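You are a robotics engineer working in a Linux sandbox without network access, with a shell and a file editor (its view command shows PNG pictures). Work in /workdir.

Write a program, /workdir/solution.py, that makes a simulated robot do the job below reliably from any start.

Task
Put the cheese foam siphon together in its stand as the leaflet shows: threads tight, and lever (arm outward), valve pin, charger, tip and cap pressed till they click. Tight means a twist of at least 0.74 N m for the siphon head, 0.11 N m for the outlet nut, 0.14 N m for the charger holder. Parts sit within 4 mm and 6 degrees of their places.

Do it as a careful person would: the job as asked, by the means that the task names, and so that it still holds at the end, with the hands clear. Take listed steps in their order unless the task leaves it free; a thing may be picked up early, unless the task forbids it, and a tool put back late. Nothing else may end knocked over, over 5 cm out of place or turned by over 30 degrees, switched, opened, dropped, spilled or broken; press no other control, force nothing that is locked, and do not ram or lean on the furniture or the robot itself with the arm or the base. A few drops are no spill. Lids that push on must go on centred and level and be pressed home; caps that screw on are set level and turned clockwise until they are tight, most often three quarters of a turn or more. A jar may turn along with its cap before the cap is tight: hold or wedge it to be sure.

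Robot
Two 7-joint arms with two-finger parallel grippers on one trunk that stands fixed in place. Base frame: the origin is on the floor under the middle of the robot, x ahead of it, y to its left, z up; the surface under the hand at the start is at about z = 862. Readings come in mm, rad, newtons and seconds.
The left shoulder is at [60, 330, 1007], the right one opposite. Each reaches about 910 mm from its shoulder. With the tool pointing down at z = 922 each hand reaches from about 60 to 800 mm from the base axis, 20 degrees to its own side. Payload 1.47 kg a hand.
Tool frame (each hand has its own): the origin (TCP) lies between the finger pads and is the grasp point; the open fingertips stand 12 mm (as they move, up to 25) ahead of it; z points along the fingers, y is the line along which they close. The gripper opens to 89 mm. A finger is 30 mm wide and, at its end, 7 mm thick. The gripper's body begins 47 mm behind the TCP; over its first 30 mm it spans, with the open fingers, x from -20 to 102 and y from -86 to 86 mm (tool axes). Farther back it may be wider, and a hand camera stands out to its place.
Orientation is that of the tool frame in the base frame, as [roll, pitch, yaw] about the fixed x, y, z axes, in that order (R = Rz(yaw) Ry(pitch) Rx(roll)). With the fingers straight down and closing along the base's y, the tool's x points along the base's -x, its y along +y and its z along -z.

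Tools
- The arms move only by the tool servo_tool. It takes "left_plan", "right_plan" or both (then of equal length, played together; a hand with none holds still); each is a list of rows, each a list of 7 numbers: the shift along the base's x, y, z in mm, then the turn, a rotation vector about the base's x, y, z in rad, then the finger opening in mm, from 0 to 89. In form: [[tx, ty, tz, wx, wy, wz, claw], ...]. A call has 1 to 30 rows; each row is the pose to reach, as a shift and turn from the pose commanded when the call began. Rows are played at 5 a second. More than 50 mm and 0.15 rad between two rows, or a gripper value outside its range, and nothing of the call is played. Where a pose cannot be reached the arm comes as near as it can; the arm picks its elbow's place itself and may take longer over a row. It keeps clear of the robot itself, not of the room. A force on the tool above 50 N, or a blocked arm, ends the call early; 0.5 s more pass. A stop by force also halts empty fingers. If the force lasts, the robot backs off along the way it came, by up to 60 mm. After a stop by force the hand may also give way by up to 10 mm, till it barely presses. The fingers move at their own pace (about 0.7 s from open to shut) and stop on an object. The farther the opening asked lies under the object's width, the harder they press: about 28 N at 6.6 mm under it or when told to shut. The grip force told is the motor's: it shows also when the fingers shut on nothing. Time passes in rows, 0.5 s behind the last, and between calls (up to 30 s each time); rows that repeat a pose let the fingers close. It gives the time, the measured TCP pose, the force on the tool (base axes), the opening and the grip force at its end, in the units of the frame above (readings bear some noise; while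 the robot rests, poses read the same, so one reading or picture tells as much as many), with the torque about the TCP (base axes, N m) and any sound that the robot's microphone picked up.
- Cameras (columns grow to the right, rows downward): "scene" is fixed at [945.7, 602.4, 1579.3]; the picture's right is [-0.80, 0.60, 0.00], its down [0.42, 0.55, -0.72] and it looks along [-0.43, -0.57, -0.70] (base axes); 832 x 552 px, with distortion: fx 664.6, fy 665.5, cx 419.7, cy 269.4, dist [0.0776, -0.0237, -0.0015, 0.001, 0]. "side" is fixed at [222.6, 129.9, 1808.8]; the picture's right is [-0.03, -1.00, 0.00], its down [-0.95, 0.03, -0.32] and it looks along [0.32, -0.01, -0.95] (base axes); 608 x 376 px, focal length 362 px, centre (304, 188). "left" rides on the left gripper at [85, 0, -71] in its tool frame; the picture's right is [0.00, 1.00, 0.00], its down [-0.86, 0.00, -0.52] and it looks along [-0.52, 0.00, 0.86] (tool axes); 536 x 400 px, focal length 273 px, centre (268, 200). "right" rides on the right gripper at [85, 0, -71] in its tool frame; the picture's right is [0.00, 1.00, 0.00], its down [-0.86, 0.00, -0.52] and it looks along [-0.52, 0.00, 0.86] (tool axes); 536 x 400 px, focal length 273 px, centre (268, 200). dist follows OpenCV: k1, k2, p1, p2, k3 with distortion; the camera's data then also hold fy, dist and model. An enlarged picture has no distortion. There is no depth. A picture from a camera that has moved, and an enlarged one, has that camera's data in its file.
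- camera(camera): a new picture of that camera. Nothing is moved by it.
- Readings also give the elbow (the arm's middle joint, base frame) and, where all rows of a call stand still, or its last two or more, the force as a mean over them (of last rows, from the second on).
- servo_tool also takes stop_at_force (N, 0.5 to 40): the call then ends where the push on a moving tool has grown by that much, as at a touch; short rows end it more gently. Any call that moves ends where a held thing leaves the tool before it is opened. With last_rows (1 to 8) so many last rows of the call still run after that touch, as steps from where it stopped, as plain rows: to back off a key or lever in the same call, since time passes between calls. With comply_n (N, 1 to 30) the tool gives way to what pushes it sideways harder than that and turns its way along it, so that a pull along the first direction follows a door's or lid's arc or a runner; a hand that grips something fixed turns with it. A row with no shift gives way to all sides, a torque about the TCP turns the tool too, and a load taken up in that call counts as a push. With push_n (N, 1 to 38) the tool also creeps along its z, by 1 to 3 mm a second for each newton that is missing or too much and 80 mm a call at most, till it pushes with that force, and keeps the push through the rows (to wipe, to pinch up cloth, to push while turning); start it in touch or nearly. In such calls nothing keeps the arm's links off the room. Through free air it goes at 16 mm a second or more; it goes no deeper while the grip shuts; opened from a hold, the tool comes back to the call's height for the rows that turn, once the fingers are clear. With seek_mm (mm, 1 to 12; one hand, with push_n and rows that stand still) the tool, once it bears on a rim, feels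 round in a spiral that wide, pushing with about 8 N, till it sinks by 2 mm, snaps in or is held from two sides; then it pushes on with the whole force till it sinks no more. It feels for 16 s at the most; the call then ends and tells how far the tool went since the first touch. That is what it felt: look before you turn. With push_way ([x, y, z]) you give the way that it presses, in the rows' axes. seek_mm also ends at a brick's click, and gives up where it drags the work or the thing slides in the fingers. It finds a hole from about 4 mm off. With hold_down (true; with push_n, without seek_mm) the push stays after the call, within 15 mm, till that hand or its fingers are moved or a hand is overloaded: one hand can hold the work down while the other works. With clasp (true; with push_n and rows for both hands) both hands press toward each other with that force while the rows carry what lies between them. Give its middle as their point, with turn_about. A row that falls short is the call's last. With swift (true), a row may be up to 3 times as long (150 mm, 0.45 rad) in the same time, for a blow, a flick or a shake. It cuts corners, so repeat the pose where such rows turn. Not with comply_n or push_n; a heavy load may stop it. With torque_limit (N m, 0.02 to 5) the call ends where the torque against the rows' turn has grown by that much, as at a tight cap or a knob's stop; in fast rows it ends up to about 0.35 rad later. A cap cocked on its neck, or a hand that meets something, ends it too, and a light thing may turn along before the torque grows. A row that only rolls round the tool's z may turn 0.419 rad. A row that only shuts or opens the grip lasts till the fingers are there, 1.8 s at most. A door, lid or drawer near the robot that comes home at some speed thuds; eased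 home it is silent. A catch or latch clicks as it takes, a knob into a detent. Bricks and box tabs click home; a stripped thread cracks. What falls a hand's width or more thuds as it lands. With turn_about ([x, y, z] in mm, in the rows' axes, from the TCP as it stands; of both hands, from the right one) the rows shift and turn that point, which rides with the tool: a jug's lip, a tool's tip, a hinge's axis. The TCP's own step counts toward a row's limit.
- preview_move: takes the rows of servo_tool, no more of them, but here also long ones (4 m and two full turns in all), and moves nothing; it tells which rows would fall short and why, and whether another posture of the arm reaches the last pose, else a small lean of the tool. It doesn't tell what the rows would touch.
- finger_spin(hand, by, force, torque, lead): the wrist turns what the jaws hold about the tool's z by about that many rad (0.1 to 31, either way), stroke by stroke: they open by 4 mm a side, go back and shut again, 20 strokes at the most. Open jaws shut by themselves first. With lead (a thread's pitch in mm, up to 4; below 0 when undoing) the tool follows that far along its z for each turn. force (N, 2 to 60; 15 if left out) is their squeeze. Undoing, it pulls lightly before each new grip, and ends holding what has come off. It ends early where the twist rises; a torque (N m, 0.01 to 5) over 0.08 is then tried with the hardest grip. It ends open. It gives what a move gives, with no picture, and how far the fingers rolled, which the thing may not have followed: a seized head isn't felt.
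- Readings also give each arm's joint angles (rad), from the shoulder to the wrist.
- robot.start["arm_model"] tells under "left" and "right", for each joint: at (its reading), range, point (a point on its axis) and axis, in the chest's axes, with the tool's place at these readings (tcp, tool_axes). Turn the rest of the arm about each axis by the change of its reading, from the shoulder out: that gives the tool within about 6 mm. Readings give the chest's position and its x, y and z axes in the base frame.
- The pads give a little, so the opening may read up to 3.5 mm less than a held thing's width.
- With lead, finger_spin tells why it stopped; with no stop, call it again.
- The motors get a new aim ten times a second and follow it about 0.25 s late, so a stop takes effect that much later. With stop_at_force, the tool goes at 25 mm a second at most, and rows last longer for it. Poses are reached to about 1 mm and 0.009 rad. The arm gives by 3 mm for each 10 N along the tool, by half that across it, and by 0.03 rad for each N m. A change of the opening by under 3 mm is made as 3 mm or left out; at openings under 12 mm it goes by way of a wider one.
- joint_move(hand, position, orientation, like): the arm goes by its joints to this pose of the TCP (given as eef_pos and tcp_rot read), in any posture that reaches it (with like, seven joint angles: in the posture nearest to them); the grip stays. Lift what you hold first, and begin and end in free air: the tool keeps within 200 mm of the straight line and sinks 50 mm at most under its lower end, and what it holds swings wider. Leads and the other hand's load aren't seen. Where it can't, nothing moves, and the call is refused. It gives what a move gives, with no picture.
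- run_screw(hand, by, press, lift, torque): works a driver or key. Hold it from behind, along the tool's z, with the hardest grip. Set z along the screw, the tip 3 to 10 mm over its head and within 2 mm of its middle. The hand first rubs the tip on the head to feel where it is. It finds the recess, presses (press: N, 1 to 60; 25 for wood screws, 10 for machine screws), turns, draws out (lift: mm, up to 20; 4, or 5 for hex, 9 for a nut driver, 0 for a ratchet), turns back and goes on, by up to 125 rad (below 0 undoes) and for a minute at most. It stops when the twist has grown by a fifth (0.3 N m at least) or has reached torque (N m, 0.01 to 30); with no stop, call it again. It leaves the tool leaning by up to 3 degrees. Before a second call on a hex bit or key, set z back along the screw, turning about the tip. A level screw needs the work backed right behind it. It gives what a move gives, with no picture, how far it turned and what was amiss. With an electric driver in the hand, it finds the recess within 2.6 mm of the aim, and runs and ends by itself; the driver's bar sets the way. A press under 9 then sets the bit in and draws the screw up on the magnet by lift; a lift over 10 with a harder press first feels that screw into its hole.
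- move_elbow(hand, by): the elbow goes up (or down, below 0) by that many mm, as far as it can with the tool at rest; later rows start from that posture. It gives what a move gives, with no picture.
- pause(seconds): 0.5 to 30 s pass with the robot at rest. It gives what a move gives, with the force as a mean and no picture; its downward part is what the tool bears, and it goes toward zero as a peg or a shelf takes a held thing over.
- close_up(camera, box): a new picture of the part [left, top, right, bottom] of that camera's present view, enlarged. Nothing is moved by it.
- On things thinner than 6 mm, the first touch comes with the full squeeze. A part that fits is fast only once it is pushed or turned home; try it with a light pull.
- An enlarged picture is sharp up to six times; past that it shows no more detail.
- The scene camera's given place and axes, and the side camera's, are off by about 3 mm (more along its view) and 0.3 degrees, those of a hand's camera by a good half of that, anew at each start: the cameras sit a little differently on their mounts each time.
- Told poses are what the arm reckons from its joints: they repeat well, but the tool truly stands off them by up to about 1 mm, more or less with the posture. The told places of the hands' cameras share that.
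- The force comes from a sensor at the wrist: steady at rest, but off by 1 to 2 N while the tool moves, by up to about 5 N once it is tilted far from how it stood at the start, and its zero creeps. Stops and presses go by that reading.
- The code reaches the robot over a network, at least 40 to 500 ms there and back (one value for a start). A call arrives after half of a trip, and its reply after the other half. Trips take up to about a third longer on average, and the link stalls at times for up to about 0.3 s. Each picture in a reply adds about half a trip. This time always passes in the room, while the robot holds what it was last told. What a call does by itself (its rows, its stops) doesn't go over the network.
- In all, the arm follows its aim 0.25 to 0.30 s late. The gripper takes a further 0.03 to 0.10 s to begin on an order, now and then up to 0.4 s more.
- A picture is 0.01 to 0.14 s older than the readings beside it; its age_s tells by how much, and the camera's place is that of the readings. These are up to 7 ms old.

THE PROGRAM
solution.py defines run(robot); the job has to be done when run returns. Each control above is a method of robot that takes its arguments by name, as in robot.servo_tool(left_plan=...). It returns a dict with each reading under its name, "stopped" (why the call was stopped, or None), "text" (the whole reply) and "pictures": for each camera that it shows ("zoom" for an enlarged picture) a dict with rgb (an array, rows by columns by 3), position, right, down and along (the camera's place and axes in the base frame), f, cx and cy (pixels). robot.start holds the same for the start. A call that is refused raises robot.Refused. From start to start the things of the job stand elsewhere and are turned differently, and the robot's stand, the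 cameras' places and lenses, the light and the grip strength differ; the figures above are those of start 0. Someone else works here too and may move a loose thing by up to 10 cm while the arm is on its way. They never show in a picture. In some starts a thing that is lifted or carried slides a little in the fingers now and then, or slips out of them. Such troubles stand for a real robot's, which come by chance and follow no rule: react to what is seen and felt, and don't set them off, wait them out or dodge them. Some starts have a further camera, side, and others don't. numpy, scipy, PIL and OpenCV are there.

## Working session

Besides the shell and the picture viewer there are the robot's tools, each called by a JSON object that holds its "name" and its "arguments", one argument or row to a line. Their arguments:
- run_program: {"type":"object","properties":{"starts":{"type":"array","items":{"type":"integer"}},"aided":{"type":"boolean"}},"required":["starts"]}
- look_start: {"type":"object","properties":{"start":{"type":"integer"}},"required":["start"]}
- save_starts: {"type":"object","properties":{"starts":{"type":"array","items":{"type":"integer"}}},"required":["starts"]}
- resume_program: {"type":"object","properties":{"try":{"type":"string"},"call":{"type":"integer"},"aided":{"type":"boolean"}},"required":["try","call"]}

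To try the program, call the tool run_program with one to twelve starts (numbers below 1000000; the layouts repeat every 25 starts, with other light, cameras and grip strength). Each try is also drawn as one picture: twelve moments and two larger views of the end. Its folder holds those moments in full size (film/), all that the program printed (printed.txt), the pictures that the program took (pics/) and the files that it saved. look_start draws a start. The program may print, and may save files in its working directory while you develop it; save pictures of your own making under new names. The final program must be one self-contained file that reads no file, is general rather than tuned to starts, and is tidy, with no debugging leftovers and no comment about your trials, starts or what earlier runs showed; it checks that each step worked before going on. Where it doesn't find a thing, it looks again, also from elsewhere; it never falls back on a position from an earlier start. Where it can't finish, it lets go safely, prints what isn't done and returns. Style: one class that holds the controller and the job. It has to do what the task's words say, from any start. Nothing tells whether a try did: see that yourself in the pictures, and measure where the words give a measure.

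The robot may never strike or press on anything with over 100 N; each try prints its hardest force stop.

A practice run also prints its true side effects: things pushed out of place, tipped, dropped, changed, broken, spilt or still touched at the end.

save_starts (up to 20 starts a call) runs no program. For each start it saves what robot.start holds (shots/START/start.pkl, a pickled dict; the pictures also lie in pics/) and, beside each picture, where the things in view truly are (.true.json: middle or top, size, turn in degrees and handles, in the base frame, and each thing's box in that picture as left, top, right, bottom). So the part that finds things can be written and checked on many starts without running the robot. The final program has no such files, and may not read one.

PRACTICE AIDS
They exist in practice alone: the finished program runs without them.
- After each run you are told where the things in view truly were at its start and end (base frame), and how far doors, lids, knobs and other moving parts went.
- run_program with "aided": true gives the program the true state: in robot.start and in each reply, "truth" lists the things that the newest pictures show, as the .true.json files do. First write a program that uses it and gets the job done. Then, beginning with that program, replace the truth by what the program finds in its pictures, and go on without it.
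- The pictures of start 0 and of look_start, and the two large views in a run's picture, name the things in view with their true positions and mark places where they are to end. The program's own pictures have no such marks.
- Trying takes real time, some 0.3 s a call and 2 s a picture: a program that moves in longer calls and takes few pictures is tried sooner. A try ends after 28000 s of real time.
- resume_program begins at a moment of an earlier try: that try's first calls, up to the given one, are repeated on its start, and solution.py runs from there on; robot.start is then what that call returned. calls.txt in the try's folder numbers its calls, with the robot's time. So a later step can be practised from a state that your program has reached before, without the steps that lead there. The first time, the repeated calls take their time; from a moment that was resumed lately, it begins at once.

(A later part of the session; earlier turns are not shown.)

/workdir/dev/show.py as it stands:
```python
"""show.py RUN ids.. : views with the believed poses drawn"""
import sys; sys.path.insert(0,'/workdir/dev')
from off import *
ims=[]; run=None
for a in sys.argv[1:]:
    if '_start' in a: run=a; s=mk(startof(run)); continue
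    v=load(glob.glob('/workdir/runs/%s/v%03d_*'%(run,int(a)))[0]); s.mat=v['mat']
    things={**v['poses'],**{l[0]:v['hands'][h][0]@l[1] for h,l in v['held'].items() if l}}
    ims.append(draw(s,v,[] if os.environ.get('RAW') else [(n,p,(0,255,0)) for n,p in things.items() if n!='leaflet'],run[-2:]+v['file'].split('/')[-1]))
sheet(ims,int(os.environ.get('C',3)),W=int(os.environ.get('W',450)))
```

```bash
cd /workdir && cat src/6_*.py
```

```text
    # ------------------------------------------------------------------ taking and setting down

    def grips(self, name, pose):
        """The ways to take a thing that has this pose: tool poses, widths, costs, and kinds (below 0: can't set it in)."""
        found = []
        pitch, side, share, spin = grid(np.arange(-7, 8), np.arange(-2, 3), (1, 0.6), circle(36))
        lean = pitch * np.pi / 12
        for handle, (height, width, deepest, aside, bare) in enumerate(HANDLES[name]):
            shaft = pose @ shift(height * Z)
            if bare is None:
                shaft = shaft @ turn(Z, bearing(shaft[2])) @ turn(X, np.pi / 2)
            elif name == "lever":
                shaft = pose @ shift(ARM_END) @ turn(Y, ARM_SLANT) @ shift(height * Z)
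            level = 0 if abs(shaft[2, 2]) > 0.95 else bearing(shaft[2])
            offset = np.choose(side + 2, (-12.5, -aside, 0, aside, 12.5))
            frames = shaft @ turn(Z, level + spin) @ turn(Y, lean) @ turn(X, np.pi) @ shift(offset, 0, 0)
            corners = carry(frames, np.array([(x, y * (width / 2 + 9), 0) for x in (-15.5, 15.5) for y in (-1, 1)]))
            room = (corners[..., 2] - self.floor(corners) - 0.7).min(-1) / np.maximum(-frames[:, 2, 2], 0.01)
            depth = np.minimum(room, deepest) * share
            lowest = height - depth * np.cos(lean) - offset * np.sin(lean) - 16 * abs(np.sin(lean))
            cost = 2 * (1 - depth / deepest) + 0.15 * abs(side) ** 3 + 2 * (bare is None) + np.maximum(2.5 - depth, 0)
            usable = (depth > 1.2) & (frames[:, 2, 2] < 0.01)
            setting = (bare is not None and lowest >= bare) & (abs(side) < 2) & (depth > 0.35 * deepest)
            if name == "bottle":
                usable &= lowest > 124 if handle else abs(pitch) > 3
            elif name in STANDING:
                cost += 1.5 * abs(lean) * abs(pose[2, 2])
            elif bare is None:
                usable &= (abs(pose[2, 2]) < 0.5) & (abs(np.cos(spin)) > 0.85)
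                usable &= (name != "lever") | (carry(inverse(pose), place(frames))[:, 0] < 1)
            elif name == "lever":
                usable &= abs(pitch) > 2
                setting &= (side * pitch > 0) & (abs(pitch) > 4) & (abs(np.sin(2 * (level + spin))) < 0.6)
                cost += 0.5 * abs(abs(pitch) - 6) + (side * pitch <= 0)
            found.append((frames @ shift(0, 0, depth - tip_ahead(width)), width + 0 * cost, np.where(usable, cost, np.inf),
                          np.where(setting, 1, -1) * (75 * handle + 5 * (pitch + 7) + side + 3)))
        return [np.concatenate(column) for column in zip(*found)]

    def seat(self, name):
        parent, spot, angle, _ = SEATS[name]
        return self.poses[parent] @ shift(spot) @ turn(Z, angle)

    def ways_in(self, name, within):
        """Routes that bring a part, held so, down onto its seat, and the options to rate them with."""
        seat = self.seat(name)
        spins = turn(Z, bearing(axis(seat, 0)) + circle(24))
        routes = shift(0, 0, (SEATS[name][3] + 40, 0)) @ (shift(place(seat)) @ spins @ inverse(within))[:, None]
        beneath = [other for other in self.built if size(place(self.poses[other] - seat)[:2]) < 5]
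        return routes, {"opening": WIDTHS[name] + 8, "room": 0.5, "ignore": (name, SEATS[name][0], *beneath)}

    def gaps(self, spots, name, pose):
        """How far each spot (rows) is from each ball (columns) of a thing, seen from above, and the balls' heights."""
        balls = self.balls_at(name, pose)
        return size(spots[:, None, :2] - balls[:, :2]) - balls[:, 3], balls[:, 2] - MAT_Z

    def spans(self, spots):
        """How far the spots are from the nearer and from the farther shoulder."""
        return np.sort([size((spots - self.shoulder[hand])[:, :2]) for hand in HANDS], 0)

    def free_spots(self, name):
        """A few roomy spots for a thing within easy reach, and their costs."""
        if name == "stand":
            return self.site[None], np.zeros(1)
        reach = min(self.extent(name)[1], 45)
        spots = self.mat_spots(15, -55)
        things = [thing for thing in {**self.poses, "siphon": shift(self.site)}.items() if thing[0] != name]
        gaps, heights = (np.hstack(column) for column in zip(*(self.gaps(spots, *thing) for thing in things)))
        near, far = self.spans(spots)
        costs = (4 * np.exp((reach - gaps) / (15 + 0.4 * np.minimum(heights, 140))).max(1)
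                 + 20 * (gaps.min(1) < reach + 8) + (np.maximum(far - 600, 0) + abs(np.clip(near, 330, 520) - near)) / 80)
        chosen = []
        for i in np.argsort(costs):
            if len(chosen) < 5 and all(size(spots[i] - spots[chosen]) > 55):
                chosen.append(i)
        return spots[chosen], costs[chosen]

    def ways_down(self, name, within):
        """Routes that lay a thing, held so, on a free spot of the mat, and the options to rate them with."""
        spots, costs = self.free_spots(name)
        if name != "lever":
            within = within @ turn(Z, bearing(within[1]) + np.array([0.5, -0.5]) * np.pi)
        lying = np.array(self.rests(name)[::24]) @ inverse(within)
        spot, spin, side = grid(range(len(spots)), circle(12), (0, 1))
        tools = shift(spots[spot]) @ turn(Z, spin) @ lying[side]
        return shift(0, 0, (50, 0)) @ tools[:, None], {
            "costs": costs[spot], "opening": WIDTHS[name] + 11, "room": 2, "ignore": (name,)}

    def plan_pick(self, name, onward):
        """The best way to take a loose thing, counting the onward routes: (cost, hand, grip, gap to the fingers)."""
        pose = self.poses[name]
        tools, widths, costs, kinds = self.grips(name, pose)
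        allowed = np.isfinite(costs) & ((kinds > 0) | (onward == self.ways_down))
        best, later = (np.inf, None, None, None), {}
        for (gap, room, extra), width, hand in itertools.product(((16, 1.5, 0), (7, 0.5, 1.5), (6, -2.5, 6)),
                                                                 np.unique(widths), HANDS):
            chosen = np.flatnonzero(allowed & (widths == width) & (costs + extra < best[0]))
            if not len(chosen):
                continue
            routes, opening = tools[chosen, None] @ shift(0, 0, (-55, -20, 0)), min(width + gap, 89)
            for cost, i, _ in self.foresee(hand, routes, (name,), costs=costs[chosen] + extra, opening=opening,
                                           room=room):
                if cost > best[0]:
                    break
                key = hand, kinds[chosen[i]]
                if key not in later:
                    ways, options = onward(name, inverse(tools[chosen[i]]) @ pose)
                    later[key] = self.effort(hand, ways, **options)
                if cost + later[key] < best[0]:
                    best = cost + later[key], hand, chosen[i], gap
        return best

    def pick(self, name, hand, index, gap):
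        """Take a loose part by the planned grip; tells whether the hand has it."""
        tools, widths, _, _ = self.grips(name, self.poses[name])
        goal, width = tools[index], widths[index]
        self.park(OTHER[hand])
        self.nudge(hand, claw=width + gap)
        if self.reach(hand, (goal @ shift(0, 0, (-55, 0)))[None], ignore=(name,), room=-4) is None:
            return False
        for back in (55, 25):
            if not self.look_again(hand, name, self.poses[name]):
                del self.poses[name]
                return False
            tools, _, costs, _ = self.grips(name, self.poses[name])
            if size(place(tools[index] - goal)) > 12 or size(twist(goal, tools[index])) > 0.35 or costs[index] > 99:
                return False
            goal = tools[index]
            self.slide(hand, goal @ shift(0, 0, -min(back - 5, 25)))
        self.slide(hand, goal @ shift(0, 0, -3), pace=5, stop_at_force=6)
        self.slide(hand, goal, pace=1.5, stop_at_force=5)
        if size(place(self.tool(hand) - goal)) < 3:
            self.nudge(hand, claw=SQUASHED.get(name, 0))
        if abs(self.opening(hand) - SQUASHED.get(name, width) + 1) < 3:
            self.held[hand] = name, inverse(self.tool(hand)) @ self.poses.pop(name)
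            self.nudge(hand, 60 * unit(2 * Z - axis(goal)), pace=15)
            return self.holds(hand)
        self.nudge(hand, claw=width + gap)
        self.nudge(hand, -55 * axis(goal))
        return False

    def holds(self, hand):
        """Whether the hand still has its part; a lost part is forgotten."""
        if self.opening(hand) < 3 or self.state[hand + "_grasp_force"] < 1:
            self.held[hand] = None
        return bool(self.held[hand])

    def let_go(self, hand, back=45):
        """Stop pushing, open the fingers a little and draw the hand back."""
        if size(place(self.tool(hand)) - self.aimed[hand]) > 2:
            self.nudge(hand, place(self.tool(hand)) - self.aimed[hand], pace=4)
        tool, width = self.tool(hand), self.opening(hand)
        if self.held[hand]:
            name, within = self.held[hand]
            self.poses[name], self.held[hand], width = tool @ within, None, max(width, WIDTHS[name])
        self.nudge(hand, claw=width + 11)
        self.nudge(hand, -back * axis(tool), pace=15)

    def put_down(self, hand):
        """Lay what the hand holds on a free spot, turned so that it is easy to take again; tells whether it did."""
        name, within = self.held[hand]
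        routes, options = self.ways_down(name, within)
        self.park(OTHER[hand])
        if name == PARTS[len(self.built)] != "stand":
            costs = np.full(len(routes), np.inf)
            for _, index, _ in list({plan[1]: plan for plan in self.rank(hand, routes, **options)}.values())[:16]:
                self.poses[name] = routes[index, -1] @ within
                costs[index] = min(self.plan_pick(name, self.ways_in)[0], 50)
                del self.poses[name]
                if costs[index] < EASY_PICK / 2:
                    break
            options["costs"] = costs
        index = self.reach(hand, routes, **options)
        if index is None or not self.holds(hand):
            return False
        self.slide(hand, shift(8 * Z) @ routes[index, -1], pace=5, stop_at_force=4)
        self.slide(hand, shift(-3 * Z) @ routes[index, -1], pace=1.5, stop_at_force=3)
        self.let_go(hand)
        self.poses[name] = routes[index, -1] @ within
        return True

    def relay(self, name):
        """Move a loose thing to a free spot; tells whether it did."""
        for _ in range(4):
            if not self.locate(name):
                return False
            cost, hand, index, gap = self.plan_pick(name, self.ways_down)
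            if hand is None:
                return False
            if self.pick(name, hand, index, gap) and self.put_down(hand):
                return True
        return False

    def make_room(self, name):
        """Move the nearest loose part away from a thing; tells whether it did."""
        gaps = {other: self.gaps(self.middle(name)[None], other, self.poses[other])[0].min()
                for other in PARTS[1:] if other in self.poses and other not in (name, *self.built)}
        return any(self.relay(other) for other in sorted(gaps, key=gaps.get)
                   if gaps[other] < self.extent(name)[1] + (70 if other == "bottle" else 25))

    def fetch(self, name):
        """Get a part into a hand, by a grip that can set it in; returns the hand, or None."""
        moves = 0
        for _ in range(9):
            if not self.locate(name):
                return None
            cost, hand, index, gap = self.plan_pick(name, self.ways_in)
            if (moves < 4 and cost > EASY_PICK * (1 + moves)
                    and (self.relay(name) or hand is None and self.make_room(name))):
                moves += 1
                continue
            if hand is None or name not in self.poses:
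                return None
            if name == "lever":
                self.face(hand, inverse(self.grips(name, self.poses[name])[0][index]) @ self.poses[name])
            if self.pick(name, hand, index, gap):
                return hand
        return None
```

```bash
cd /workdir && cat src/7_*.py src/8_*.py
```

```text
    # ------------------------------------------------------------------ setting parts in

    def adjust(self, sightings, priors):
        """The poses that suit all sightings at once, from priors (name: pose, spread); each view may be a bit off."""
        views = list({id(sighting["view"]) for sighting in sightings})
        count = 6 * len(priors) + 3 * len(views)
        normal, pull = np.eye(count), np.zeros(count)
        for sighting in sightings:
            name, view, seen = sighting["name"], sighting["view"], sighting["pose"]
            pose, spread = priors[name]
            points, pivot = carry(seen, sighting["points"]), self.middle(name, seen)
            levers = self.levers(view, points, sighting["normals"], pivot)
            misses = (sighting["targets"] - dot(self.project(view, points), sighting["normals"])
                      + levers @ np.r_[pivot - self.middle(name, pose), twist(pose, seen)])
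            rows = np.zeros((len(points), count))
            rows[:, 6 * list(priors).index(name) + np.arange(6)] = levers @ spread
            rows[:, 6 * len(priors) + 3 * views.index(id(view)) + np.arange(3)] = 0.8 * levers[:, :3]
            normal += rows.T * sighting["weights"] @ rows
            pull += rows.T * sighting["weights"] @ misses
        moves = np.linalg.solve(normal, pull)
        return {name: displaced(pose, self.extent(name)[0], spread @ moves[6 * i:6 * i + 6])
                for i, (name, (pose, spread)) in enumerate(priors.items())}

    def move_built(self, name, pose):
        """Note that this built part has the pose, and that the others have gone along."""
        change = pose @ inverse(self.poses[name])
        for other in self.built:
            self.poses[other] = change @ self.poses[other]

    def measure(self, name, pose, spread, views):
        """Fit the siphon and a part at about this pose to the views; returns the part's pose and whether each shows."""
        parent = SEATS[name][0]
        priors = {parent: (self.poses[parent], np.diag([2, 2, 1, 0.004, 0.004, 0.06 * (parent == "head")])),
                  name: (pose, spread)}
        scores = []
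        for share in (1.0, 0.35):
            built = {other: self.poses[other] for other in (parent, *self.built[-5:]) if other != name}
            self.shown_at(name, pose)
            pairs = [[self.sight(view, group, np.diag([0.6] * 3 + [0] * 3) + share * priors[first][1])
                      for first, group in ((parent, built), (name, {name: pose}))] for view in views]
            scores = [[sighting["score"] for sighting in pair] for pair in pairs]
            poses = self.adjust([sighting for pair in pairs for sighting in pair if sighting["score"] > 0.25], priors)
            self.move_built(parent, poses[parent])
            pose = poses[name]
        self.shown_at(name, pose)
        return pose, np.sort(scores, 0)[-2:].mean(0) > 0.25

    def shown_at(self, name, pose):
        """Note the pose of a part, in a hand or not."""
        for hand, load in self.held.items():
            if load and load[0] == name:
                self.held[hand] = name, inverse(self.tool(hand)) @ pose
                return
        self.poses[name] = pose

    def observe(self, hand, name, point, radius, earlier):
        """A view of a part and its seat by this hand's camera, from another side than the earlier views; or None."""
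        scene = self.scene()
        azimuth, elevation = grid(circle(18), (0.3, 0.55, 0.8))
        sides = 2.5 * sum(np.cos(azimuth - bearing(place(view["pose"]) - point)) ** 4 for view in earlier) + 0 * azimuth
        for i, eye in enumerate(point + 190 * heading(azimuth, elevation)):
            for thing in (name, SEATS[name][0]):
                points = carry(scene[thing], self.sketch(thing, scene[thing], eye)[0])
                points = points[np.argsort(size(points - point))[:30]]
                others = {other: scene[other] for other in (name, *self.built) if other != thing}
                sides[i] += 3 * np.mean(self.hand_cut(points, eye, self.stance(OTHER[hand]))
                                        | self.hidden(points, eye, others))
            sides[i] += 0.7 * (self.mat_margin(point + (point - eye) * (point[2] - MAT_Z) / (eye[2] - point[2])) < 20)
        side, distance, roll, rise = grid(np.arange(len(sides)), (175, 235), circle(8), (0.05, 0.3))
        tools = self.aim(hand, point, azimuth[side], elevation[side], distance, roll, rise)
        if self.opening(hand) < 80:
            self.nudge(hand, claw=89)
        if self.reach(hand, tools, sides[side] + distance / 100, room=14) is None:
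            return None
        return self.shoot(hand, point, radius)

    def gather(self, hand, name, point, radius, views, count):
        """Add so many views by this hand's camera to the views."""
        for _ in range(count):
            view = self.observe(hand, name, point, radius, views)
            views = views + [view] * (view is not None)
        return views

    def offset(self, name, pose):
        """The shift and the turn that would bring a part from this pose onto its seat."""
        seat = self.seat(name)
        rotation = twist(pose, seat) if name == "lever" else np.cross(axis(pose), Z)
        return place(seat) - place(pose), rotation

    def steer(self, hand, height, **options):
        """Bring the held part to this height over its seat."""
        name, within = self.held[hand]
        pose = self.tool(hand) @ within
        by, rotation = self.offset(name, pose)
        goal = displaced(pose, np.zeros(3), np.r_[by + height * Z, rotation]) @ inverse(within)
        return self.slide(hand, goal, **options)

    def height(self, hand):
        """How far the held part is above its seat."""
        name, within = self.held[hand]
        return -self.offset(name, self.tool(hand) @ within)[0][2]

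    def measure_held(self, hand, views):
        """See how the held part sits in the fingers and over its seat; tells whether the siphon and the part show."""
        name, within = self.held[hand]
        squash = inverse(within) @ np.diag([1, self.opening(hand) / WIDTHS[name] if name in SQUASHED else 1, 1, 1]) @ within
        axes = np.kron(np.eye(2), self.tool(hand)[:3, :3])
        for play in (1, 3):
            spread = axes @ np.diag([2.5 * play, 1, 2.5 * play, 0.03, 0.1 * play, 0.03]) @ axes.T
            pose, shown = self.measure(name, self.tool(hand) @ within @ squash, spread, views)
            self.held[hand] = name, inverse(self.tool(hand)) @ pose @ inverse(squash) if shown[1] else within
            if shown[1]:
                break
        return shown

    def line_up(self, hand):
        """Bring the held part just over its seat, and see to it that it is in line; tells whether it is."""
        name, within = self.held[hand]
        depth = SEATS[name][3]
        by, rotation = self.offset(name, self.scene()[name])
        if size(by[:2]) > 12 or size(rotation) > 0.15:
            routes, options = self.ways_in(name, within)
            self.park(OTHER[hand])
            if self.reach(hand, routes[:1] if name == "lever" else routes, **options) is None or not self.holds(hand):
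                return False
        self.steer(hand, depth + 12, pace=6, stop_at_force=5)
        point, radius = place(self.seat(name)) + (depth + 10) * Z, max(WIDTHS[name] / 2 + 18, 34)
        views = self.gather(OTHER[hand], name, point, radius, [self.shoot(hand, point, radius)], 2)
        siphon_shows, part_shows = self.measure_held(hand, views)
        if not siphon_shows:
            self.nudge(hand, 30 * Z)
            self.park(hand)
            self.find_siphon()
        elif part_shows and size(self.offset(name, self.scene()[name])[1]) < 0.15:
            return not self.steer(hand, depth + 3, pace=4, stop_at_force=5)["stopped"]
        return False

    def lower(self, hand):
        """Ease the held part into its seat; tells whether it went in."""
        name = self.held[hand][0]
        depth = SEATS[name][3]
        end = 3.5 if name in ("sieve", "gasket") else 0
        if not self.steer(hand, max(depth - 7, end), pace=1.2, stop_at_force=4)["stopped"] and depth - 7 > end:
            self.nudge(hand, (end - self.height(hand)) * Z, pace=1.8, stop_at_force=4)
        return self.holds(hand) and self.height(hand) < max(depth - 2, end + 2)

    def find_siphon(self):
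        """Look for the stand anew; what is built has gone along with it."""
        name = "tower" if "bottle" in self.built else "stand"
        built = {part: self.poses.pop(part) for part in self.built}
        moved = shift(place(self.poses.pop(name) - built["stand"]) * (X + Y)) if self.hunt([name]) else np.eye(4)
        self.poses.update({part: moved @ pose for part, pose in built.items()})
        self.site = place(self.poses["stand"])

    def set_in(self, hand):
        """Set the held part into its seat and let it go; tells whether it stays there."""
        name = self.held[hand][0]
        self.clicks = 0
        for _ in range(4):
            if self.line_up(hand):
                if self.lower(hand):
                    break
                self.nudge(hand, 10 * Z)
            if not self.holds(hand):
                return False
        else:
            self.put_down(hand)
            return False
        if name in CLICKING[1:]:
            self.nudge(hand, -(self.height(hand) + 4) * Z, pace=1, stop_at_force=25)
        self.let_go(hand)
        self.poses[name] = shift(place(self.seat(name))) @ turn(Z, bearing(axis(self.poses[name], 0)))
        self.built.append(name)
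        return True

    def sits(self, name):
        """See from two sides whether a built part is in its place: None if it is gone."""
        pose, (middle, reach) = self.poses[name], self.extent(name)
        hand = max(HANDS, key=lambda hand: size(place(self.tool(hand) - pose)))
        self.park(OTHER[hand])
        views = self.gather(hand, name, carry(pose, middle), max(reach + 12, 34), [], 2)
        seen, shown = self.measure(name, pose, np.diag([1, 1, 3, 0.04, 0.04, 0.05]), views)
        by, rotation = self.offset(name, seen)
        self.poses[name] = displaced(seen, np.zeros(3), np.r_[by, rotation])
        return bool(size(by) < 3.5 and size(rotation) < 0.1) if shown[1] else None

    # ------------------------------------------------------------------ screwing and pressing

    def holds_on_bottle(self, name):
        """Routes to hold the bottle from the side, and the options to rate them with."""
        height, lean, depth, spin = grid((58, 70, 82, 94), (1.25, 1.42, 1.57), (7, 12), circle(36))
        grips = (shift(place(self.poses["bottle"])) @ shift(0, 0, height) @ turn(Z, spin) @ turn(Y, -lean)
                 @ turn(X, np.pi) @ shift(0, 0, depth - tip_ahead(WIDTHS["bottle"])))
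        camera = carry(grips, box_corners(hand_boxes(0)[8:9])) - place(self.crowns(name)[0])
        swept = np.stack([0 * camera[..., 0], size(camera[..., :2]), -camera[..., 2]], -1).reshape(-1, 3)
        gaps = box_distance(swept, hand_boxes(WIDTHS[name] + 10)).reshape(len(grips), -1).min(1)
        return grips[:, None] @ shift(0, 0, (-70, -35, 0)), {
            "costs": np.clip(6 - gaps, 0, 15) / 3 + 2 / depth, "opening": 89, "room": 4, "ignore": self.built[1:]}

    def steady(self, hand, name):
        """Hold the bottle while a part is screwed on; tells whether the hand has it."""
        routes, options = self.holds_on_bottle(name)
        self.nudge(hand, claw=89)
        index = self.reach(hand, routes, **options)
        if index is None:
            return False
        self.slide(hand, routes[index, -1], pace=5, stop_at_force=6)
        self.nudge(hand, claw=0)
        return abs(self.opening(hand) - WIDTHS["bottle"]) < 4

    def crowns(self, name):
        """Tool poses to turn a built part from above."""
        level = CROWN[name] + tip_ahead(WIDTHS[name])
        return shift(place(self.poses[name]) + level * Z) @ turn(Z, circle(24)) @ turn(X, np.pi)

    def crown(self, hand, name, stroke):
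        """Put the open fingers round a built part from above; returns how much of the stroke there is room for."""
        self.nudge(hand, claw=WIDTHS[name] + 10)
        for angle in (stroke, stroke / 2, stroke / 4):
            steps = np.r_[shift(0, 0, [-45]), turn(Z, np.linspace(0, -1.05 * angle, 9))]
            index = self.reach(hand, self.crowns(name)[:, None] @ steps, ignore=(name, *PARTS[1:5]), room=-4)
            if index is not None:
                goal = self.crowns(name)[index]
                self.slide(hand, goal @ shift(0, 0, -30))
                self.centre(hand, name)
                goal[:2, 3] = self.poses[name][:2, 3]
                return 0 if self.slide(hand, goal, pace=5, stop_at_force=6)["stopped"] else angle
        return 0

    def centre(self, hand, name):
        """See from this hand just where a built part stands; tells whether it is seen."""
        group = {other: self.poses[other] for other in (name, *self.built[3:])}
        view = self.close_look(hand, name, group[name])
        sighting = self.sight(view, group, np.diag([2, 2, 0.1, 0.002, 0.002, 0.06]))
        if sighting["score"] > 0.3:
            self.move_built(name, sighting["pose"])
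        return sighting["score"] > 0.3

    def torque(self, hand):
        return self.state[hand + "_ft_torque"][2]

    def roll(self, hand, angle, **options):
        """Roll the downward tool round its own z; the angle counts as seen from above."""
        return self.nudge(hand, rotation=angle * Z, **{"swing": 0.4, **options})

    def wind(self, hand, name, stroke):
        """Turn the part between the fingers clockwise, stroke by stroke, till it is tight; tells whether it is."""
        start, gap = self.joints(hand)[6], self.opening(hand)
        for count in range(1, int(36 / -stroke)):
            idle = self.torque(hand)
            self.nudge(hand, claw=0)
            reply = self.roll(hand, stroke, by=0.35 * stroke * Z, swing=0.4 if count * stroke > -12 else 0.2,
                              torque_limit=max(0.3 * TIGHT[name], 0.1))
            twists = [self.torque(hand)]
            if reply["stopped"] or twists[0] - idle > 0.08:
                while len(twists) < 16 and twists[-1] - idle < 1.2 * TIGHT[name] + 0.05:
                    self.roll(hand, -0.03)
                    twists.append(self.torque(hand))
            self.nudge(hand, claw=gap)
            if max(twists) - (idle + self.torque(hand)) / 2 > 1.05 * TIGHT[name] + 0.03:
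                return True
            self.roll(hand, (self.joints(hand)[6] - start) * JOINT_SIGNS[hand][6])
        return False

    def screw(self, name):
        """Screw a part tight with one hand while the other holds the bottle; tells whether it is tight."""
        routes, options = self.holds_on_bottle(name)
        hand = min(HANDS, key=lambda hand: self.effort(OTHER[hand], routes, **options)
                   + self.effort(hand, shift(45 * Z) @ self.crowns(name), ignore=self.built))
        self.park(hand)
        stroke = self.steady(OTHER[hand], name) and self.crown(hand, name, STROKE)
        tight = stroke and self.wind(hand, name, stroke)
        self.nudge(hand, 45 * Z, pace=15)
        self.let_go(OTHER[hand], 70)
        return tight and (name != "head" or self.read_turn(hand))

    def read_turn(self, hand):
        """See from this hand how the head's bosses stand; tells whether they are seen."""
        pose = self.poses.pop("head")
        view = self.close_look(hand, "head", pose)
        spread = np.diag([1.5, 1.5, 0.5, 0.002, 0.002, 0.1])
        best = max((self.sight(view, {"bosses": pose @ spin}, spread) for spin in turn(Z, circle(24))),
                   key=lambda sighting: sighting["score"])
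        self.poses["head"] = pose @ turn(twist(pose, best["pose"]) * Z)
        return best["score"] > 0.3

    def turn_siphon(self, hand, angle):
        """Turn head and bottle in the stand with this hand; tells whether they stand as wanted."""
        room = self.crown(hand, "head", angle / np.ceil(abs(angle) / 2))
        if not room:
            return False
        count = round(angle / room)
        gap = self.opening(hand)
        for stroke in range(count):
            if stroke:
                self.nudge(hand, rotation=-angle / count * Z)
            self.nudge(hand, claw=0)
            self.nudge(hand, rotation=angle / count * Z)
            self.nudge(hand, claw=gap)
        self.poses["head"] = self.poses["head"] @ turn(Z, angle)
        self.nudge(hand, 55 * Z)
        return self.read_turn(hand)

    def face(self, hand, within):
        """Turn the siphon so that this hand can set the lever on, and the outlet is easy to get at."""
        routes, options = self.ways_in("lever", within)
        head = self.poses["head"]
        outlet_away = np.cos(bearing(-axis(head, 0)) + circle(24) - bearing(place(head)))
        index = self.foresee(hand, routes, costs=0.5 * outlet_away + 0.4 * (circle(24) > 0), **options)[0][1]
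        if index:
            nearer = min(HANDS, key=lambda hand: size(self.shoulder[hand] - place(head)))
            self.park(OTHER[nearer])
            self.turn_siphon(nearer, wrap(circle(24)[index]))

    def press(self, name):
        """Press a part home from above with shut fingers; tells whether it clicked, or bears the hardest push on its seat."""
        top = place(self.seat(name)) + (PROFILES[name][-1][1] + tip_ahead(0)) * Z
        spin, aside = grid(circle(24), (0, -8, 8))
        tools = shift(top) @ turn(Z, spin) @ turn(X, np.pi) @ shift(aside, 0, 0)
        routes = shift(0, 0, (45, 0)) @ tools[:, None]
        options = {"costs": abs(aside) / 30, "opening": 0, "ignore": (name,), "room": 1}
        hand = min(HANDS, key=lambda hand: self.effort(hand, routes, **options))
        self.park(OTHER[hand])
        self.nudge(hand, claw=0)
        index = self.reach(hand, routes, **options)
        if index is None:
            return False
        before = place(self.seat(name))
        self.centre(hand, "head")
        goal = shift(place(self.seat(name)) - before) @ tools[index]
        self.slide(hand, shift((SEATS[name][3] + 2) * Z) @ goal, pace=5, stop_at_force=5)
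        self.slide(hand, shift(-2 * Z) @ goal, pace=1.5, stop_at_force=4)
        for push in (14, 26, 38):
            if not self.clicks:
                self.nudge(hand, rest=5, push_n=push)
        home = self.clicks > 0 or (self.force(hand)[2] > 35 and self.tool(hand)[2, 3] < goal[2, 3] + 1.5)
        self.nudge(hand, (SEATS[name][3] + 35 + 0.7 * self.force(hand)[2]) * Z, pace=15)
        return home
```

```bash
cd /workdir && cat src/9_*.py; cat dev/hook.py dev/e7.py dev/mk
```

```text
    # ------------------------------------------------------------------ the job

    def choose_site(self):
        """The best place for the stand: where it is, unless a hand can't work on the siphon from above there."""
        here = place(self.poses["stand"])
        spots = np.r_[[here], self.mat_spots(10, -50)]
        near, far = self.spans(spots)
        costs = (np.maximum(near - EASY_REACH, 0) / 8 + np.maximum(370 - near, 0) / 30 + np.maximum(far - 600, 0) / 50
                 + size(spots - here) / 250 + np.maximum(130 - self.mat_margin(spots), 0) / 40)
        for name, pose in self.poses.items():
            gap = self.gaps(spots, name, pose)[0].min(1) - 60
            if name != "stand":
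                costs += np.clip(1 - gap / 50, 0, 1) + (gap < 10) * (0.5 if name in PARTS else 99)
        return here if near[0] < EASY_REACH + 25 and far[0] < 720 else spots[np.argmin(costs)]

    def in_the_way(self, name):
        """Whether a part lies where the stand is to be, or would be hard to take from beside the siphon."""
        gap = self.gaps(self.site[None], name, self.poses[name])[0].min() - 60
        if gap < 10 and size(place(self.poses["stand"]) - self.site) > 10:
            return True
        if name == "bottle":
            return False
        self.poses["siphon"] = shift(self.site)
        cost = self.plan_pick(name, self.ways_down)[0]
        del self.poses["siphon"]
        return cost > EASY_PICK and cost > self.plan_pick(name, self.ways_down)[0] + 2

    def prepare(self):
        """Find everything, and give the stand a clear place within reach; tells whether the work can begin."""
        if not self.find_mat([self.develop(camera, self.lenses[camera]) for camera in ("scene", *HANDS)]):
            return False
        self.find_leaflet()
        self.hunt(SEARCH_ORDER)
        for hand in HANDS:
            if self.locate("stand"):
                self.park(OTHER[hand])
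                self.calibrate(hand)
        for _ in range(4):
            if not self.locate("stand"):
                return False
            self.site = self.choose_site()
            for name in PARTS[1:]:
                if name in self.poses and self.in_the_way(name):
                    self.relay(name)
            if size(place(self.poses["stand"]) - self.site) < 10 or self.relay("stand"):
                break
            self.make_room("stand")
        self.built, self.done = ["stand"], ["stand"]
        return self.locate("stand")

    def fasten(self, name):
        """Make a part fast in the way that it needs; tells whether it is."""
        if name in TIGHT:
            return self.screw(name)
        return name not in CLICKING or self.clicks > 0 or self.press(name)

    def install(self, name):
        """Fetch a part, set it in, make it fast and check it; tells whether all that worked."""
        for _ in range(6):
            if name not in self.built:
                hand = self.fetch(name)
                if hand is None:
                    return False
                if not self.set_in(hand):
                    continue
            fast = self.fasten(name)
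            sits = self.sits(name)
            if fast and sits:
                return True
            if sits is None:
                self.built.remove(name)
                del self.poses[name]
        return False

    def withdraw(self):
        """Lay down what the hands still hold, and take them clear."""
        for hand in HANDS:
            if self.holds(hand):
                self.put_down(hand)
            self.park(hand)

    def run(self):
        try:
            if self.prepare():
                self.done.extend(itertools.takewhile(self.install, PARTS[1:]))
        except self.robot.Refused as refusal:
            print("A move was refused:", refusal)
        self.withdraw()
        missing = [name for name in PARTS[1:] if name not in self.done]
        print("Not fitted: " + ", ".join(missing) if missing else "The siphon is put together.")


def run(robot):
    SiphonAssembler(robot).run()

import time, pickle, traceback, sys
np.set_printoptions(precision=2,suppress=True,linewidth=170)
def truth_pose(n,t):
    c=np.array(t['centre'],float); a=np.radians(t['yaw']); H=t['size'][2]
    if n=='leaflet': return shift(c[0],c[1],850)@turn(Z,a+np.pi/2)@shift(-96,0,2)@turn(Y,LEAFLET_LEAN)
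    if t['tilt']<30 and n!='lever': return shift(c-H/2*Z)@turn(Z,a)
    if n=='lever': return shift(c)@turn(Z,a-np.radians(22.5)+np.pi)@turn(X,-np.pi/2)@shift(-12.7,0,5)
    a+={'nut':-np.pi/2,'pin':-np.pi/2,'charger':np.pi}.get(n,0)
    return shift(c)@turn(Z,a)@turn(Y,np.pi/2)@shift(0,0,-H/2)
class Dev(SiphonAssembler):
    verbose=False
    def __init__(s,robot):
        s.truth={}; s.snaps={}; s.n=0; s.calls=0; s.tag=''; s.t0=time.time(); s.tcall=0
        super().__init__(robot); s.jot(robot.start)
    def jot(s,r):
        for t in r.get('truth') or []:
            n=t['name'].split()[-1]; o=s.truth.get(n); s.truth[n]=t
            if o and n in getattr(s,'poses',{}) and size(np.subtract(o['centre'],t['centre']))>6 and size(s.middle(n)-t['centre'])>7: print('   MOVED',n,o['centre'],t['centre'],'tilt',t['tilt'],'call',s.calls)
    def tr(s,*names):
        for n in names:
            t=s.truth.get(n)
            if t: print('      truth',n,t['centre'],'yaw',t['yaw'],'tilt',t['tilt'],t['foot_top_z'])
    def snap(s):
        d={k:v for k,v in s.__dict__.items() if k not in('robot','state','cache','lenses','snaps')}
        d['lenses']={c:dict(p,rgb=p['rgb'].shape) for c,p in s.lenses.items()}
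        d['state']={k:v for k,v in s.state.items() if k.startswith(HANDS)}
        s.snaps[s.calls]=pickle.dumps(d)
    @classmethod
    def resumed(c,robot):
        import base64,zlib
        s=c.__new__(c); s.__dict__.update(pickle.loads(zlib.decompress(base64.b64decode(SNAP))))
        for p in s.lenses.values(): p['rgb']=np.zeros(p['rgb'],np.uint8)
        s.robot=robot; s.state=dict(robot.start); s.cache={}; s.snaps={}; s.t0=time.time(); s.tcall=0; s.jot(robot.start)
        return s
    def peek(s,*names):
        s.command('camera',camera='scene'); s.tr(*names)
    def measure(s,name,pose,spread,views):
        p=SEATS[name][0]; b=s.poses[p]; s.sc=[]; q,score=super().measure(name,pose,spread,views); sc=np.reshape(s.sc,(-1,2))[-len(views):]
        print('   measure',name,[v['id'] for v in views],'score %.2f'%np.sort(sc,0)[-2:].mean(0).min(),'part moved',s.middle(name,q)-s.middle(name,pose),twist(pose,q),'siphon moved',place(s.poses[p]-b),twist(b,s.poses[p])[2:],'offset',*s.offset(name,q),s.err(name,q),s.err(p,s.poses[p]),*sc.T)
        return q,score
    def fasten(s,name):
        ok=super().fasten(name)
        if name=='charger' and not s.clicks:
            h=min(HANDS,key=lambda h:size(place(s.tool(h)-s.poses[name]))); CROWN['charger']=48
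            if s.crown(h,name,0.1):
                s.nudge(h,claw=0); s.nudge(h,4*Z,pace=1); print('PULLTEST FAILED?',s.force(h)); s.peek('charger','head'); s.nudge(h,-4*Z,pace=1); s.let_go(h)
        return ok
    sc=[]
    def sight(s,*a):
        g=super().sight(*a); s.sc=s.sc[-20:]+[g['score']]; return g
    def gather(s,hand,name,*a):
        s.tag='set'+name; return super().gather(hand,name,*a)
    def command(s,control,**k):
        s.snap(); t=time.time(); s.calls+=1
        try: r=super().command(control,**k)
        except s.robot.Refused as e:
            print('#%d REFUSED'%s.calls,control,k.get('hand'),np.array(k.get('position',0)),e); s.calls-=1; raise
        s.jot(r); s.tcall+=time.time()-t
        if control in('camera','close_up'):
            if 'heard' in r['text']: print('#%d'%s.calls,control,re.findall('heard.*',r['text']))
            return r
        h=k.get('hand') or ('left' if 'left_plan' in k else 'right')
        extra=[l[:230] for l in r['text'].split('\n') if not l.startswith(('clock','chest','left_','right_','left joints allow','right joints allow'))]
        f=sys._getframe(1); who=[]
        while f and len(who)<3:
            if f.f_code.co_name not in('nudge','slide','swing','<genexpr>','reach','command','wrapper'): who.append(f.f_code.co_name)
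            f=f.f_back
        o={a:(round(b,2) if isinstance(b,float) else b) for a,b in k.items() if not a.endswith('plan') and a not in('like','position','orientation','hand','push_way','turn_about')}
        if control=='joint_move':
            d=abs(s.joints(h)-k['like']).max()
            print('#%d t%.0f %s %s jm'%(s.calls,r['clock'],'<'.join(who[:2]),h[0]),np.array(k['position']).round(),'q',s.joints(h).round(1),'DEV %.2f'%d if d>0.25 else '',*extra)
        else:
            F=lambda v,d=1:','.join('%g'%(round(float(x),d)+0) for x in v)
            row=k[h+'_plan'][-1] if control=='servo_tool' else None
            print('#%d t%.0f %s %s'%(s.calls,r['clock'],'<'.join(who[:2]),h[0]),'%s r%.2f c%.0f'%(F(row[:3]),size(np.array(row[3:6])),row[6]) if row else control,*['%s=%s'%(a[:4],b) for a,b in o.items()],'->',F(r[h+'_eef_pos']),'F',F(r[h+'_contact_force']),'M',F(r[h+'_ft_torque'],2),'w%g g%.0f'%(r[h+'_gripper_width'],r[h+'_grasp_force']),'(%.0fs)'%(time.time()-t),*[e.replace('the force on the tool changed by as much as was asked','touch').replace("; the commanded pose now lies on the row's line, as far along as the tool got",'') for e in extra])
        return r
    def develop(s,camera,picture):
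        v=super().develop(camera,picture); s.n+=1; v['id']=s.n
        d=dict(v,truth=dict(s.truth),poses=dict(s.poses),held=dict(s.held),mat=s.mat,built=list(s.built),mount_error=dict(s.mount_error),mat_colour=dict(s.mat_colour))
        d['rgb']=cv2.imencode('.png',v['rgb'])[1]
        pickle.dump(d,open('v%03d_%s_%s.pkl'%(s.n,camera,s.tag),'wb'))
        return v
    def err(s,n,pose):
        t=s.truth.get(n)
        if not t: return ''
        c=carry(pose,np.array([12.3,0,-5.3]) if n=='lever' else np.array([0,0,162.]) if n=='leaflet' else t['size'][2]/2*Z)
        return 'err %s tilt %.0f/%d'%((c-t['centre']).round(1),np.degrees(np.arccos(np.clip(pose[2,2],-1,1))),t['tilt'])
    def note(s,g,n):
        ok=super().note(g,n)
        if 'pose' not in g: print('   NOT seen',g); return ok
        print('   seen' if ok else '   NOT seen',g['name'],'v%s'%g.get('view',{}).get('id'),'worth %.2f score %.2f shown %.2f'%(g['worth'],g['score'],g['shown']),s.middle(g['name'],g['pose']).round(1),s.err(g['name'],g['pose']))
        return ok
    def close_look(s,c,n,p):
        s.tag=n; return super().close_look(c,n,p)
    def scan(s,c):
        s.tag='scan'; return super().scan(c)
for _m in 'install relay put_down fetch pick line_up lower set_in screw press sits hunt calibrate turn_siphon examine plan_pick steady crown'.split():
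    def wrapper(s,*a,_m=_m):
        if _m in('install','relay'): print('=====' if _m=='install' else '~~~~~',a[0],'call',s.calls,'real %.0f'%(time.time()-s.t0))
        n=a[0] if a and isinstance(a[0],str) else ''
        if n in HANDS and s.held[n]: n=s.held[n][0]
        r=getattr(SiphonAssembler,_m)(s,*a)
        if _m!='plan_pick' or sys._getframe(1).f_code.co_name!='put_down': print('  >',_m,n,bool(r) if isinstance(r,dict) else r,'FAILED' if not r else '',s.mount_error[n] if _m=='calibrate' else '')
        if _m in('lower','sits','press','put_down'): s.peek(n)
        return r
    setattr(Dev,_m,wrapper)
def finish(s):
    s.snap(); pickle.dump(s.snaps,open('snaps.pkl','wb'))
    print('real %.0f s, in calls %.0f s, pictures %d'%(time.time()-s.t0,s.tcall,s.n)); print(' '*2400)
def run(robot):
    s=Dev.resumed(robot) if 'SNAP' in globals() else Dev(robot)
    try:
        if s.done:
            s.done+=itertools.takewhile(s.install,PARTS[len(s.done):]); s.withdraw(); print(s.done)
        else: s.run()
        s.peek(*PARTS)
    except Exception: traceback.print_exc(file=sys.stdout)
    finish(s)
#!/bin/bash
# mk [experiment [run call]]: build solution.py (with dev hooks if an experiment is named; with the saved state of run at call)
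cd /workdir; cat src/*.py > dev/sol.py
if [ -n "$1" ]; then cat dev/sol.py dev/hook.py dev/$1.py > solution.py; else cp dev/sol.py solution.py; fi
if [ -n "$2" ]; then python3 -c "
import pickle,base64,zlib
print('SNAP=%r'%base64.b64encode(zlib.compress(pickle.load(open('runs/$2/snaps.pkl','rb'))[$3])))" >> solution.py; fi
cat dev/sol.py dev/hook.py > dev/soldev.py
python3 -m py_compile solution.py && date
```

```bash
cd /workdir && ls runs | tail -30; for r in runs/01[6-9]_*; do echo $r $(grep -m2 "seen leaflet" $r/printed.txt | cut -c1-140); done; cat dev/span dev/brief dev/dryall; cat dev/off.py | head -80; du -sh runs; df -h /workdir | tail -1
```

```text
007_start7
010_start10
011_start10
012_start1
012_start12
012_start3
013_start12
014_start12
015_start12
016_start12
017_start26
017_start29
017_start34
017_start35
018_start26
018_start29
018_start34
018_start35
019_start27
019_start30
019_start31
019_start33
019_start34
019_start35
019_start38
019_start39
019_start40
019_start42
019_start43
019_start44
runs/016_start12
runs/017_start26 seen leaflet v5 worth 0.67 score 0.67 shown 1.00 [ 686.6 -292.1 985.2] err [-16.6 15.9 8.4] tilt 30/0
runs/017_start29 seen leaflet v5 worth 0.78 score 0.78 shown 0.92 [683. -66.1 986.3] err [-22.7 -1.2 9.5] tilt 31/0
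runs/017_start34 seen leaflet v5 worth 0.70 score 0.70 shown 1.00 [ 846.5 -266.1 983.1] err [-9.7 19.9 6.2] tilt 30/0
runs/017_start35 seen leaflet v5 worth 0.73 score 0.73 shown 0.97 [840.3 70.1 983.9] err [-24.4 5. 7.1] tilt 30/0
runs/018_start26 seen leaflet v5 worth 1.52 score 0.84 shown 1.00 [ 688.1 -291.8 985.6] err [-15.1 16.1 8.8] tilt 31/0
runs/018_start29 seen leaflet v5 worth 1.41 score 0.77 shown 0.93 [683. -65.8 986. ] err [-22.7 -0.8 9.2] tilt 31/0
runs/018_start34 seen leaflet v5 worth 1.65 score 0.91 shown 1.00 [ 848.5 -263.7 979.7] err [-7.6 22.2 2.9] tilt 31/0
runs/018_start35 seen leaflet v5 worth 1.30 score 0.72 shown 0.97 [840.1 66.2 983.9] err [-24.6 1.1 7.1] tilt 30/0
runs/019_start27 seen leaflet v5 worth 1.23 score 0.68 shown 1.00 [ 797.8 -261.1 987.8] err [-17.2 12. 11. ] tilt 30/0
runs/019_start30 seen leaflet v5 worth 1.45 score 0.80 shown 1.00 [ 791.1 -226.2 988.6] err [-9.1 17.7 11.8] tilt 31/0
runs/019_start31 NOT seen leaflet v6 worth 0.37 score 0.45 shown 1.00 [ 756.2 -335.7 985.2] err [-53.8 -28.5 8.4] tilt 30/0
runs/019_start33 seen leaflet v5 worth 1.56 score 0.86 shown 1.00 [969.7 23.5 983.4] err [-20.9 -2.4 6.6] tilt 31/0
runs/019_start34 seen leaflet v5 worth 1.64 score 0.90 shown 1.00 [ 848.8 -263.6 979.8] err [-7.3 22.3 3. ] tilt 31/0
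runs/019_start35 seen leaflet v5 worth 1.28 score 0.70 shown 0.97 [842.4 66.3 981.8] err [-22.3 1.1 4.9] tilt 30/0
runs/019_start38 seen leaflet v5 worth 1.25 score 0.69 shown 0.96 [794.1 87.6 989.5] err [-19.6 1.7 12.7] tilt 30/0
runs/019_start39 seen leaflet v5 worth 1.37 score 0.75 shown 1.00 [ 777.7 -218.5 985.3] err [-17.3 12.7 8.5] tilt 30/0
runs/019_start40 seen leaflet v5 worth 1.46 score 0.81 shown 1.00 [ 767.1 -226.1 987.5] err [-16.8 9.1 10.7] tilt 31/0
runs/019_start42 seen leaflet v5 worth 1.25 score 0.69 shown 1.00 [ 786.7 -224.5 986.6] err [-11.6 17.4 9.7] tilt 30/0
runs/019_start43 seen leaflet v5 worth 1.28 score 0.70 shown 0.97 [823.8 -83.8 985.9] err [-23.9 -1.9 9. ] tilt 30/0
runs/019_start44 seen leaflet v5 worth 1.55 score 0.85 shown 1.00 [ 730.8 -286.5 988.9] err [-15.1 10.8 12.1] tilt 31/0
#!/usr/bin/env python3
# span RUN a b [width]: log lines between call numbers
import sys,re
r,a,b=sys.argv[1],int(sys.argv[2]),int(sys.argv[3]); W=int(sys.argv[4]) if len(sys.argv)>4 else 150
n=0; out=0
for l in open('/workdir/runs/%s/printed.txt'%r):
    m=re.match(r'#(\d+) ',l)
    if m: n=int(m[1])
    if a<=n<=b and re.match(r'#|=====|~~~| +(>|seen|NOT|measure|truth)',l) and not re.search(r'(observe|park)<\w+ \w (jm|0,0,0)',l):
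        l=re.sub(' +',' ',l.rstrip()); l=re.sub(r'np\.\w+\(([\d.]{1,4}|inf)\d*\)',r'\1',l); l=re.sub(r'stopped in row \d+ \(\w+ hand\): ','',l); l=re.sub(r' t\d+','',l,count=1)
        l=re.sub(r' M \S+| q \[.*?\]|\{.*','',l)
        print(l[:W+120*('measure' in l)]); out+=1
        if out>70: print('...'); break
#!/bin/bash
# brief RUN [from] [to]: only the notable lines
sed -n "/${2:-.}/,/${3:-^real}/p" /workdir/runs/$1/printed.txt | tr -s ' ' | python3 -c "
import sys,re
for l in sys.stdin:
    l=l.rstrip(); l=re.sub(r' q \[.*?\]','',l); l=re.sub(r'np\.\w+\(([\d.]{1,4}|inf)\d*\)',r'\1',l)
    keep=re.search('^=====|^~~~|FAILED|MOVED|REFUSED|Traceback|Error|  File|^Not|^The|heard|^real',l)
    m=re.search(r'seen .*worth ([\d.]+).*err \[(.*?)\]',l)
    if m: keep=' NOT' not in l and max(abs(float(x)) for x in m[2].split())>4
    m=re.search(r'measure .*score ([\d.]+) part moved \[(.*?)\]',l)
    if m: keep=float(m[1])<.33 or max(abs(float(x)) for x in m[2].split())>2.5
    m=re.search(r'plan_pick \w+ \(([\d.]+|inf)',l)
    if m: keep=float(m[1])>4
    m=re.search(r' F (\S+) M',l)
    if m and max(abs(float(x)) for x in m[1].split(','))>14 and 'push' not in l: keep=True
    if keep: print(l[:${W:-170}],end=' ' if l.startswith('=====') else '\n')
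"
#!/bin/bash
cd /workdir; dev/mk >/dev/null; export OMP_NUM_THREADS=1 OPENBLAS_NUM_THREADS=1
echo "$@" | xargs -n1 -P2 python3 dev/dry.py > tmp/dry.txt 2>&1
grep -v '^The siphon' tmp/dry.txt | sed 's/| [a-z]* [lr][012]\.[0-9]\/[-0-9]* /./g' | cut -c1-420
import sys,glob,pickle,cv2,numpy as np,time,os
sys.path.insert(0,'/workdir/dev')
import soldev
from soldev import *
class FakeRobot:
    def __init__(s,n): s.start=pickle.load(open('/workdir/shots/%d/start.pkl'%(n%25 if n%25<20 else 0),'rb'))
    class Refused(Exception): pass
def load(f):
    v=pickle.load(open(f,'rb')); v['rgb']=cv2.imdecode(v['rgb'],1); v['file']=f
    for h,(a,b,c) in v['hands'].items():
        if np.ndim(c)==1: v['hands'][h]=(a,b,np.array([[0,0,0,1.]]))
    return v
def mk(n=0): return SiphonAssembler(FakeRobot(n))
def runs(): return sorted(glob.glob('/workdir/runs/00[67]_start*'))
def startof(r): return int(r.split('start')[-1].split('/')[0])
def draw(s,v,items,text='',k=1,im=None):
    if im is None:
        im=(255*(v['rgb'][:,:,::-1]/255.)**0.6).astype(np.uint8)
        im=cv2.resize(im,None,fx=k,fy=k,interpolation=cv2.INTER_CUBIC)
    for name,pose,col in items:
        P=carry(pose,s.outline(name,pose,place(v['pose']))[0]) if isinstance(name,str) else carry(pose,name)
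        for p in (s.project(v,P)+.5)*k-.5:
            if abs(p).max()<5000: cv2.circle(im,(int(round(p[0]*16)),int(round(p[1]*16))),14,col,-1,cv2.LINE_AA,4)
    cv2.putText(im,text,(4,16),0,0.5,(0,255,255),1)
    return im
def sheet(ims,cols,out='/workdir/tmp/m.jpg',W=None):
    H0,W0=ims[0].shape[:2]
    if W: H0=H0*W//W0; W0=W
    ims=[cv2.resize(i,(W0,H0),interpolation=cv2.INTER_AREA) for i in ims]
    while len(ims)%cols: ims.append(np.zeros_like(ims[0]))
    cv2.imwrite(out,np.vstack([np.hstack(ims[i:i+cols]) for i in range(0,len(ims),cols)]),[cv2.IMWRITE_JPEG_QUALITY,88])
def at(run,call):
    s=mk(startof(run)); d=pickle.loads(pickle.load(open('/workdir/runs/%s/snaps.pkl'%run,'rb'))[call]); d.pop('lenses')
    s.__dict__.update(d); return s
def plan_view(s,text='',k=0.62):
    im=np.full((int(750*k),int(860*k),3),235,np.uint8)
    px=lambda p:(int((430-p[1])*k),int((950-p[0])*k))
    cv2.fillPoly(im,[np.array([px(carry(s.mat,np.r_[MAT_HALF*c,0])) for c in((1,1),(1,-1),(-1,-1),(-1,1))])],(200,230,200))
    for h in HANDS: cv2.circle(im,px(s.shoulder[h]),int(540*k),(255,150,150),1)
    for n,p in s.poses.items():
        for b in s.balls_at(n,p): cv2.circle(im,px(b),max(int(b[3]*k),1),(150,150,150),-1)
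    for n,p in s.poses.items(): cv2.putText(im,n[:3],px(s.middle(n)+(-4,14,0)),0,.4,(0,0,200),1)
    cv2.putText(im,text,(4,16),0,.6,(0,0,0),1); return im
2.1G	runs
/dev/vda        252G  3.6G   78G   5% /
```

```bash
cd /workdir; dev/span 019_start31 0 22 200; ls runs/019_start31 | head -12; python3 dev/show.py 019_start31 4 5 6 7
```

```text
#2 find_leaflet<prepare l jm [ 578. -93. 1217.]
 NOT seen 
#8 find_leaflet<prepare r jm [ 578. -93. 1217.]
 NOT seen leaflet v6 worth 0.37 score 0.45 shown 1.00 [ 756.2 -335.7 985.2] err [-53.8 -28.5 8.4] tilt 30/0
#15 overlook<survey l jm [ 628. 74. 1139.]
#20 overlook<survey r jm [ 406. -203. 1141.]
 seen stand v9 worth 1.19 score 0.65 shown 1.00 [443.1 -1.2 876.9] err [-1.9 -2.2 -4.1] tilt 0/0
 seen block v10 worth 0.89 score 0.49 shown 1.00 [ 475.3 -267. 875.4] err [-0.7 -3. -2.8] tilt 1/0
 seen bottle v11 worth 1.14 score 0.63 shown 1.00 [732.2 -44.6 934.8] err [ 0.2 -0.6 0.7] tilt 0/0
 seen head v12 worth 1.40 score 0.79 shown 1.00 [667.9 34.9 883.3] err [ 0.9 -2.1 -0.6] tilt 0/0
 seen sieve v13 worth 1.16 score 0.83 shown 0.91 [ 666.5 -142. 868.8] err [-2.5 -3. -2.2] tilt 0/0
 seen gasket v14 worth 1.14 score 0.82 shown 1.00 [523.5 -87.5 863.9] err [-1.5 -2.5 -3.1] tilt 1/0
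 seen holder v15 worth 1.10 score 0.61 shown 1.00 [ 428.7 -207. 872.9] err [-1.3 -3. -2.1] tilt 90/90
 NOT seen charger v19 worth 0.52 score 0.37 shown 0.70 [ 496.3 -214.5 870.7] err [-146.4 126.8 11.7] tilt 90/90
 seen cap v20 worth 0.96 score 0.69 shown 1.00 [604.8 -25.5 862.4] err [-0.2 -0.5 -8.6] tilt 0/0
 seen pin v21 worth 1.18 score 0.65 shown 1.00 [557.7 -53.8 863.9] err [ 0.7 -1.8 -2.1] tilt 90/90
 seen nut v22 worth 0.98 score 0.68 shown 1.00 [ 622.2 -225.6 873.1] err [-2.8 -2.6 0.1] tilt 89/90
 seen tip v24 worth 0.82 score 0.59 shown 1.00 [ 348.8 -206.3 869.6] err [-1.2 -3.3 -1.4] tilt 91/90
 NOT seen lever v26 worth 0.64 score 0.58 shown 1.00 [ 623.8 -108.6 861.6] err [ 0.3 -2.8 -6.4] tilt 93/93
calls.txt
film
film.png
pics
printed.txt
snaps.pkl
solution.py
v001_scene_.pkl
v002_left_.pkl
v003_right_.pkl
v004_left_scan.pkl
v005_right_scan.pkl
```

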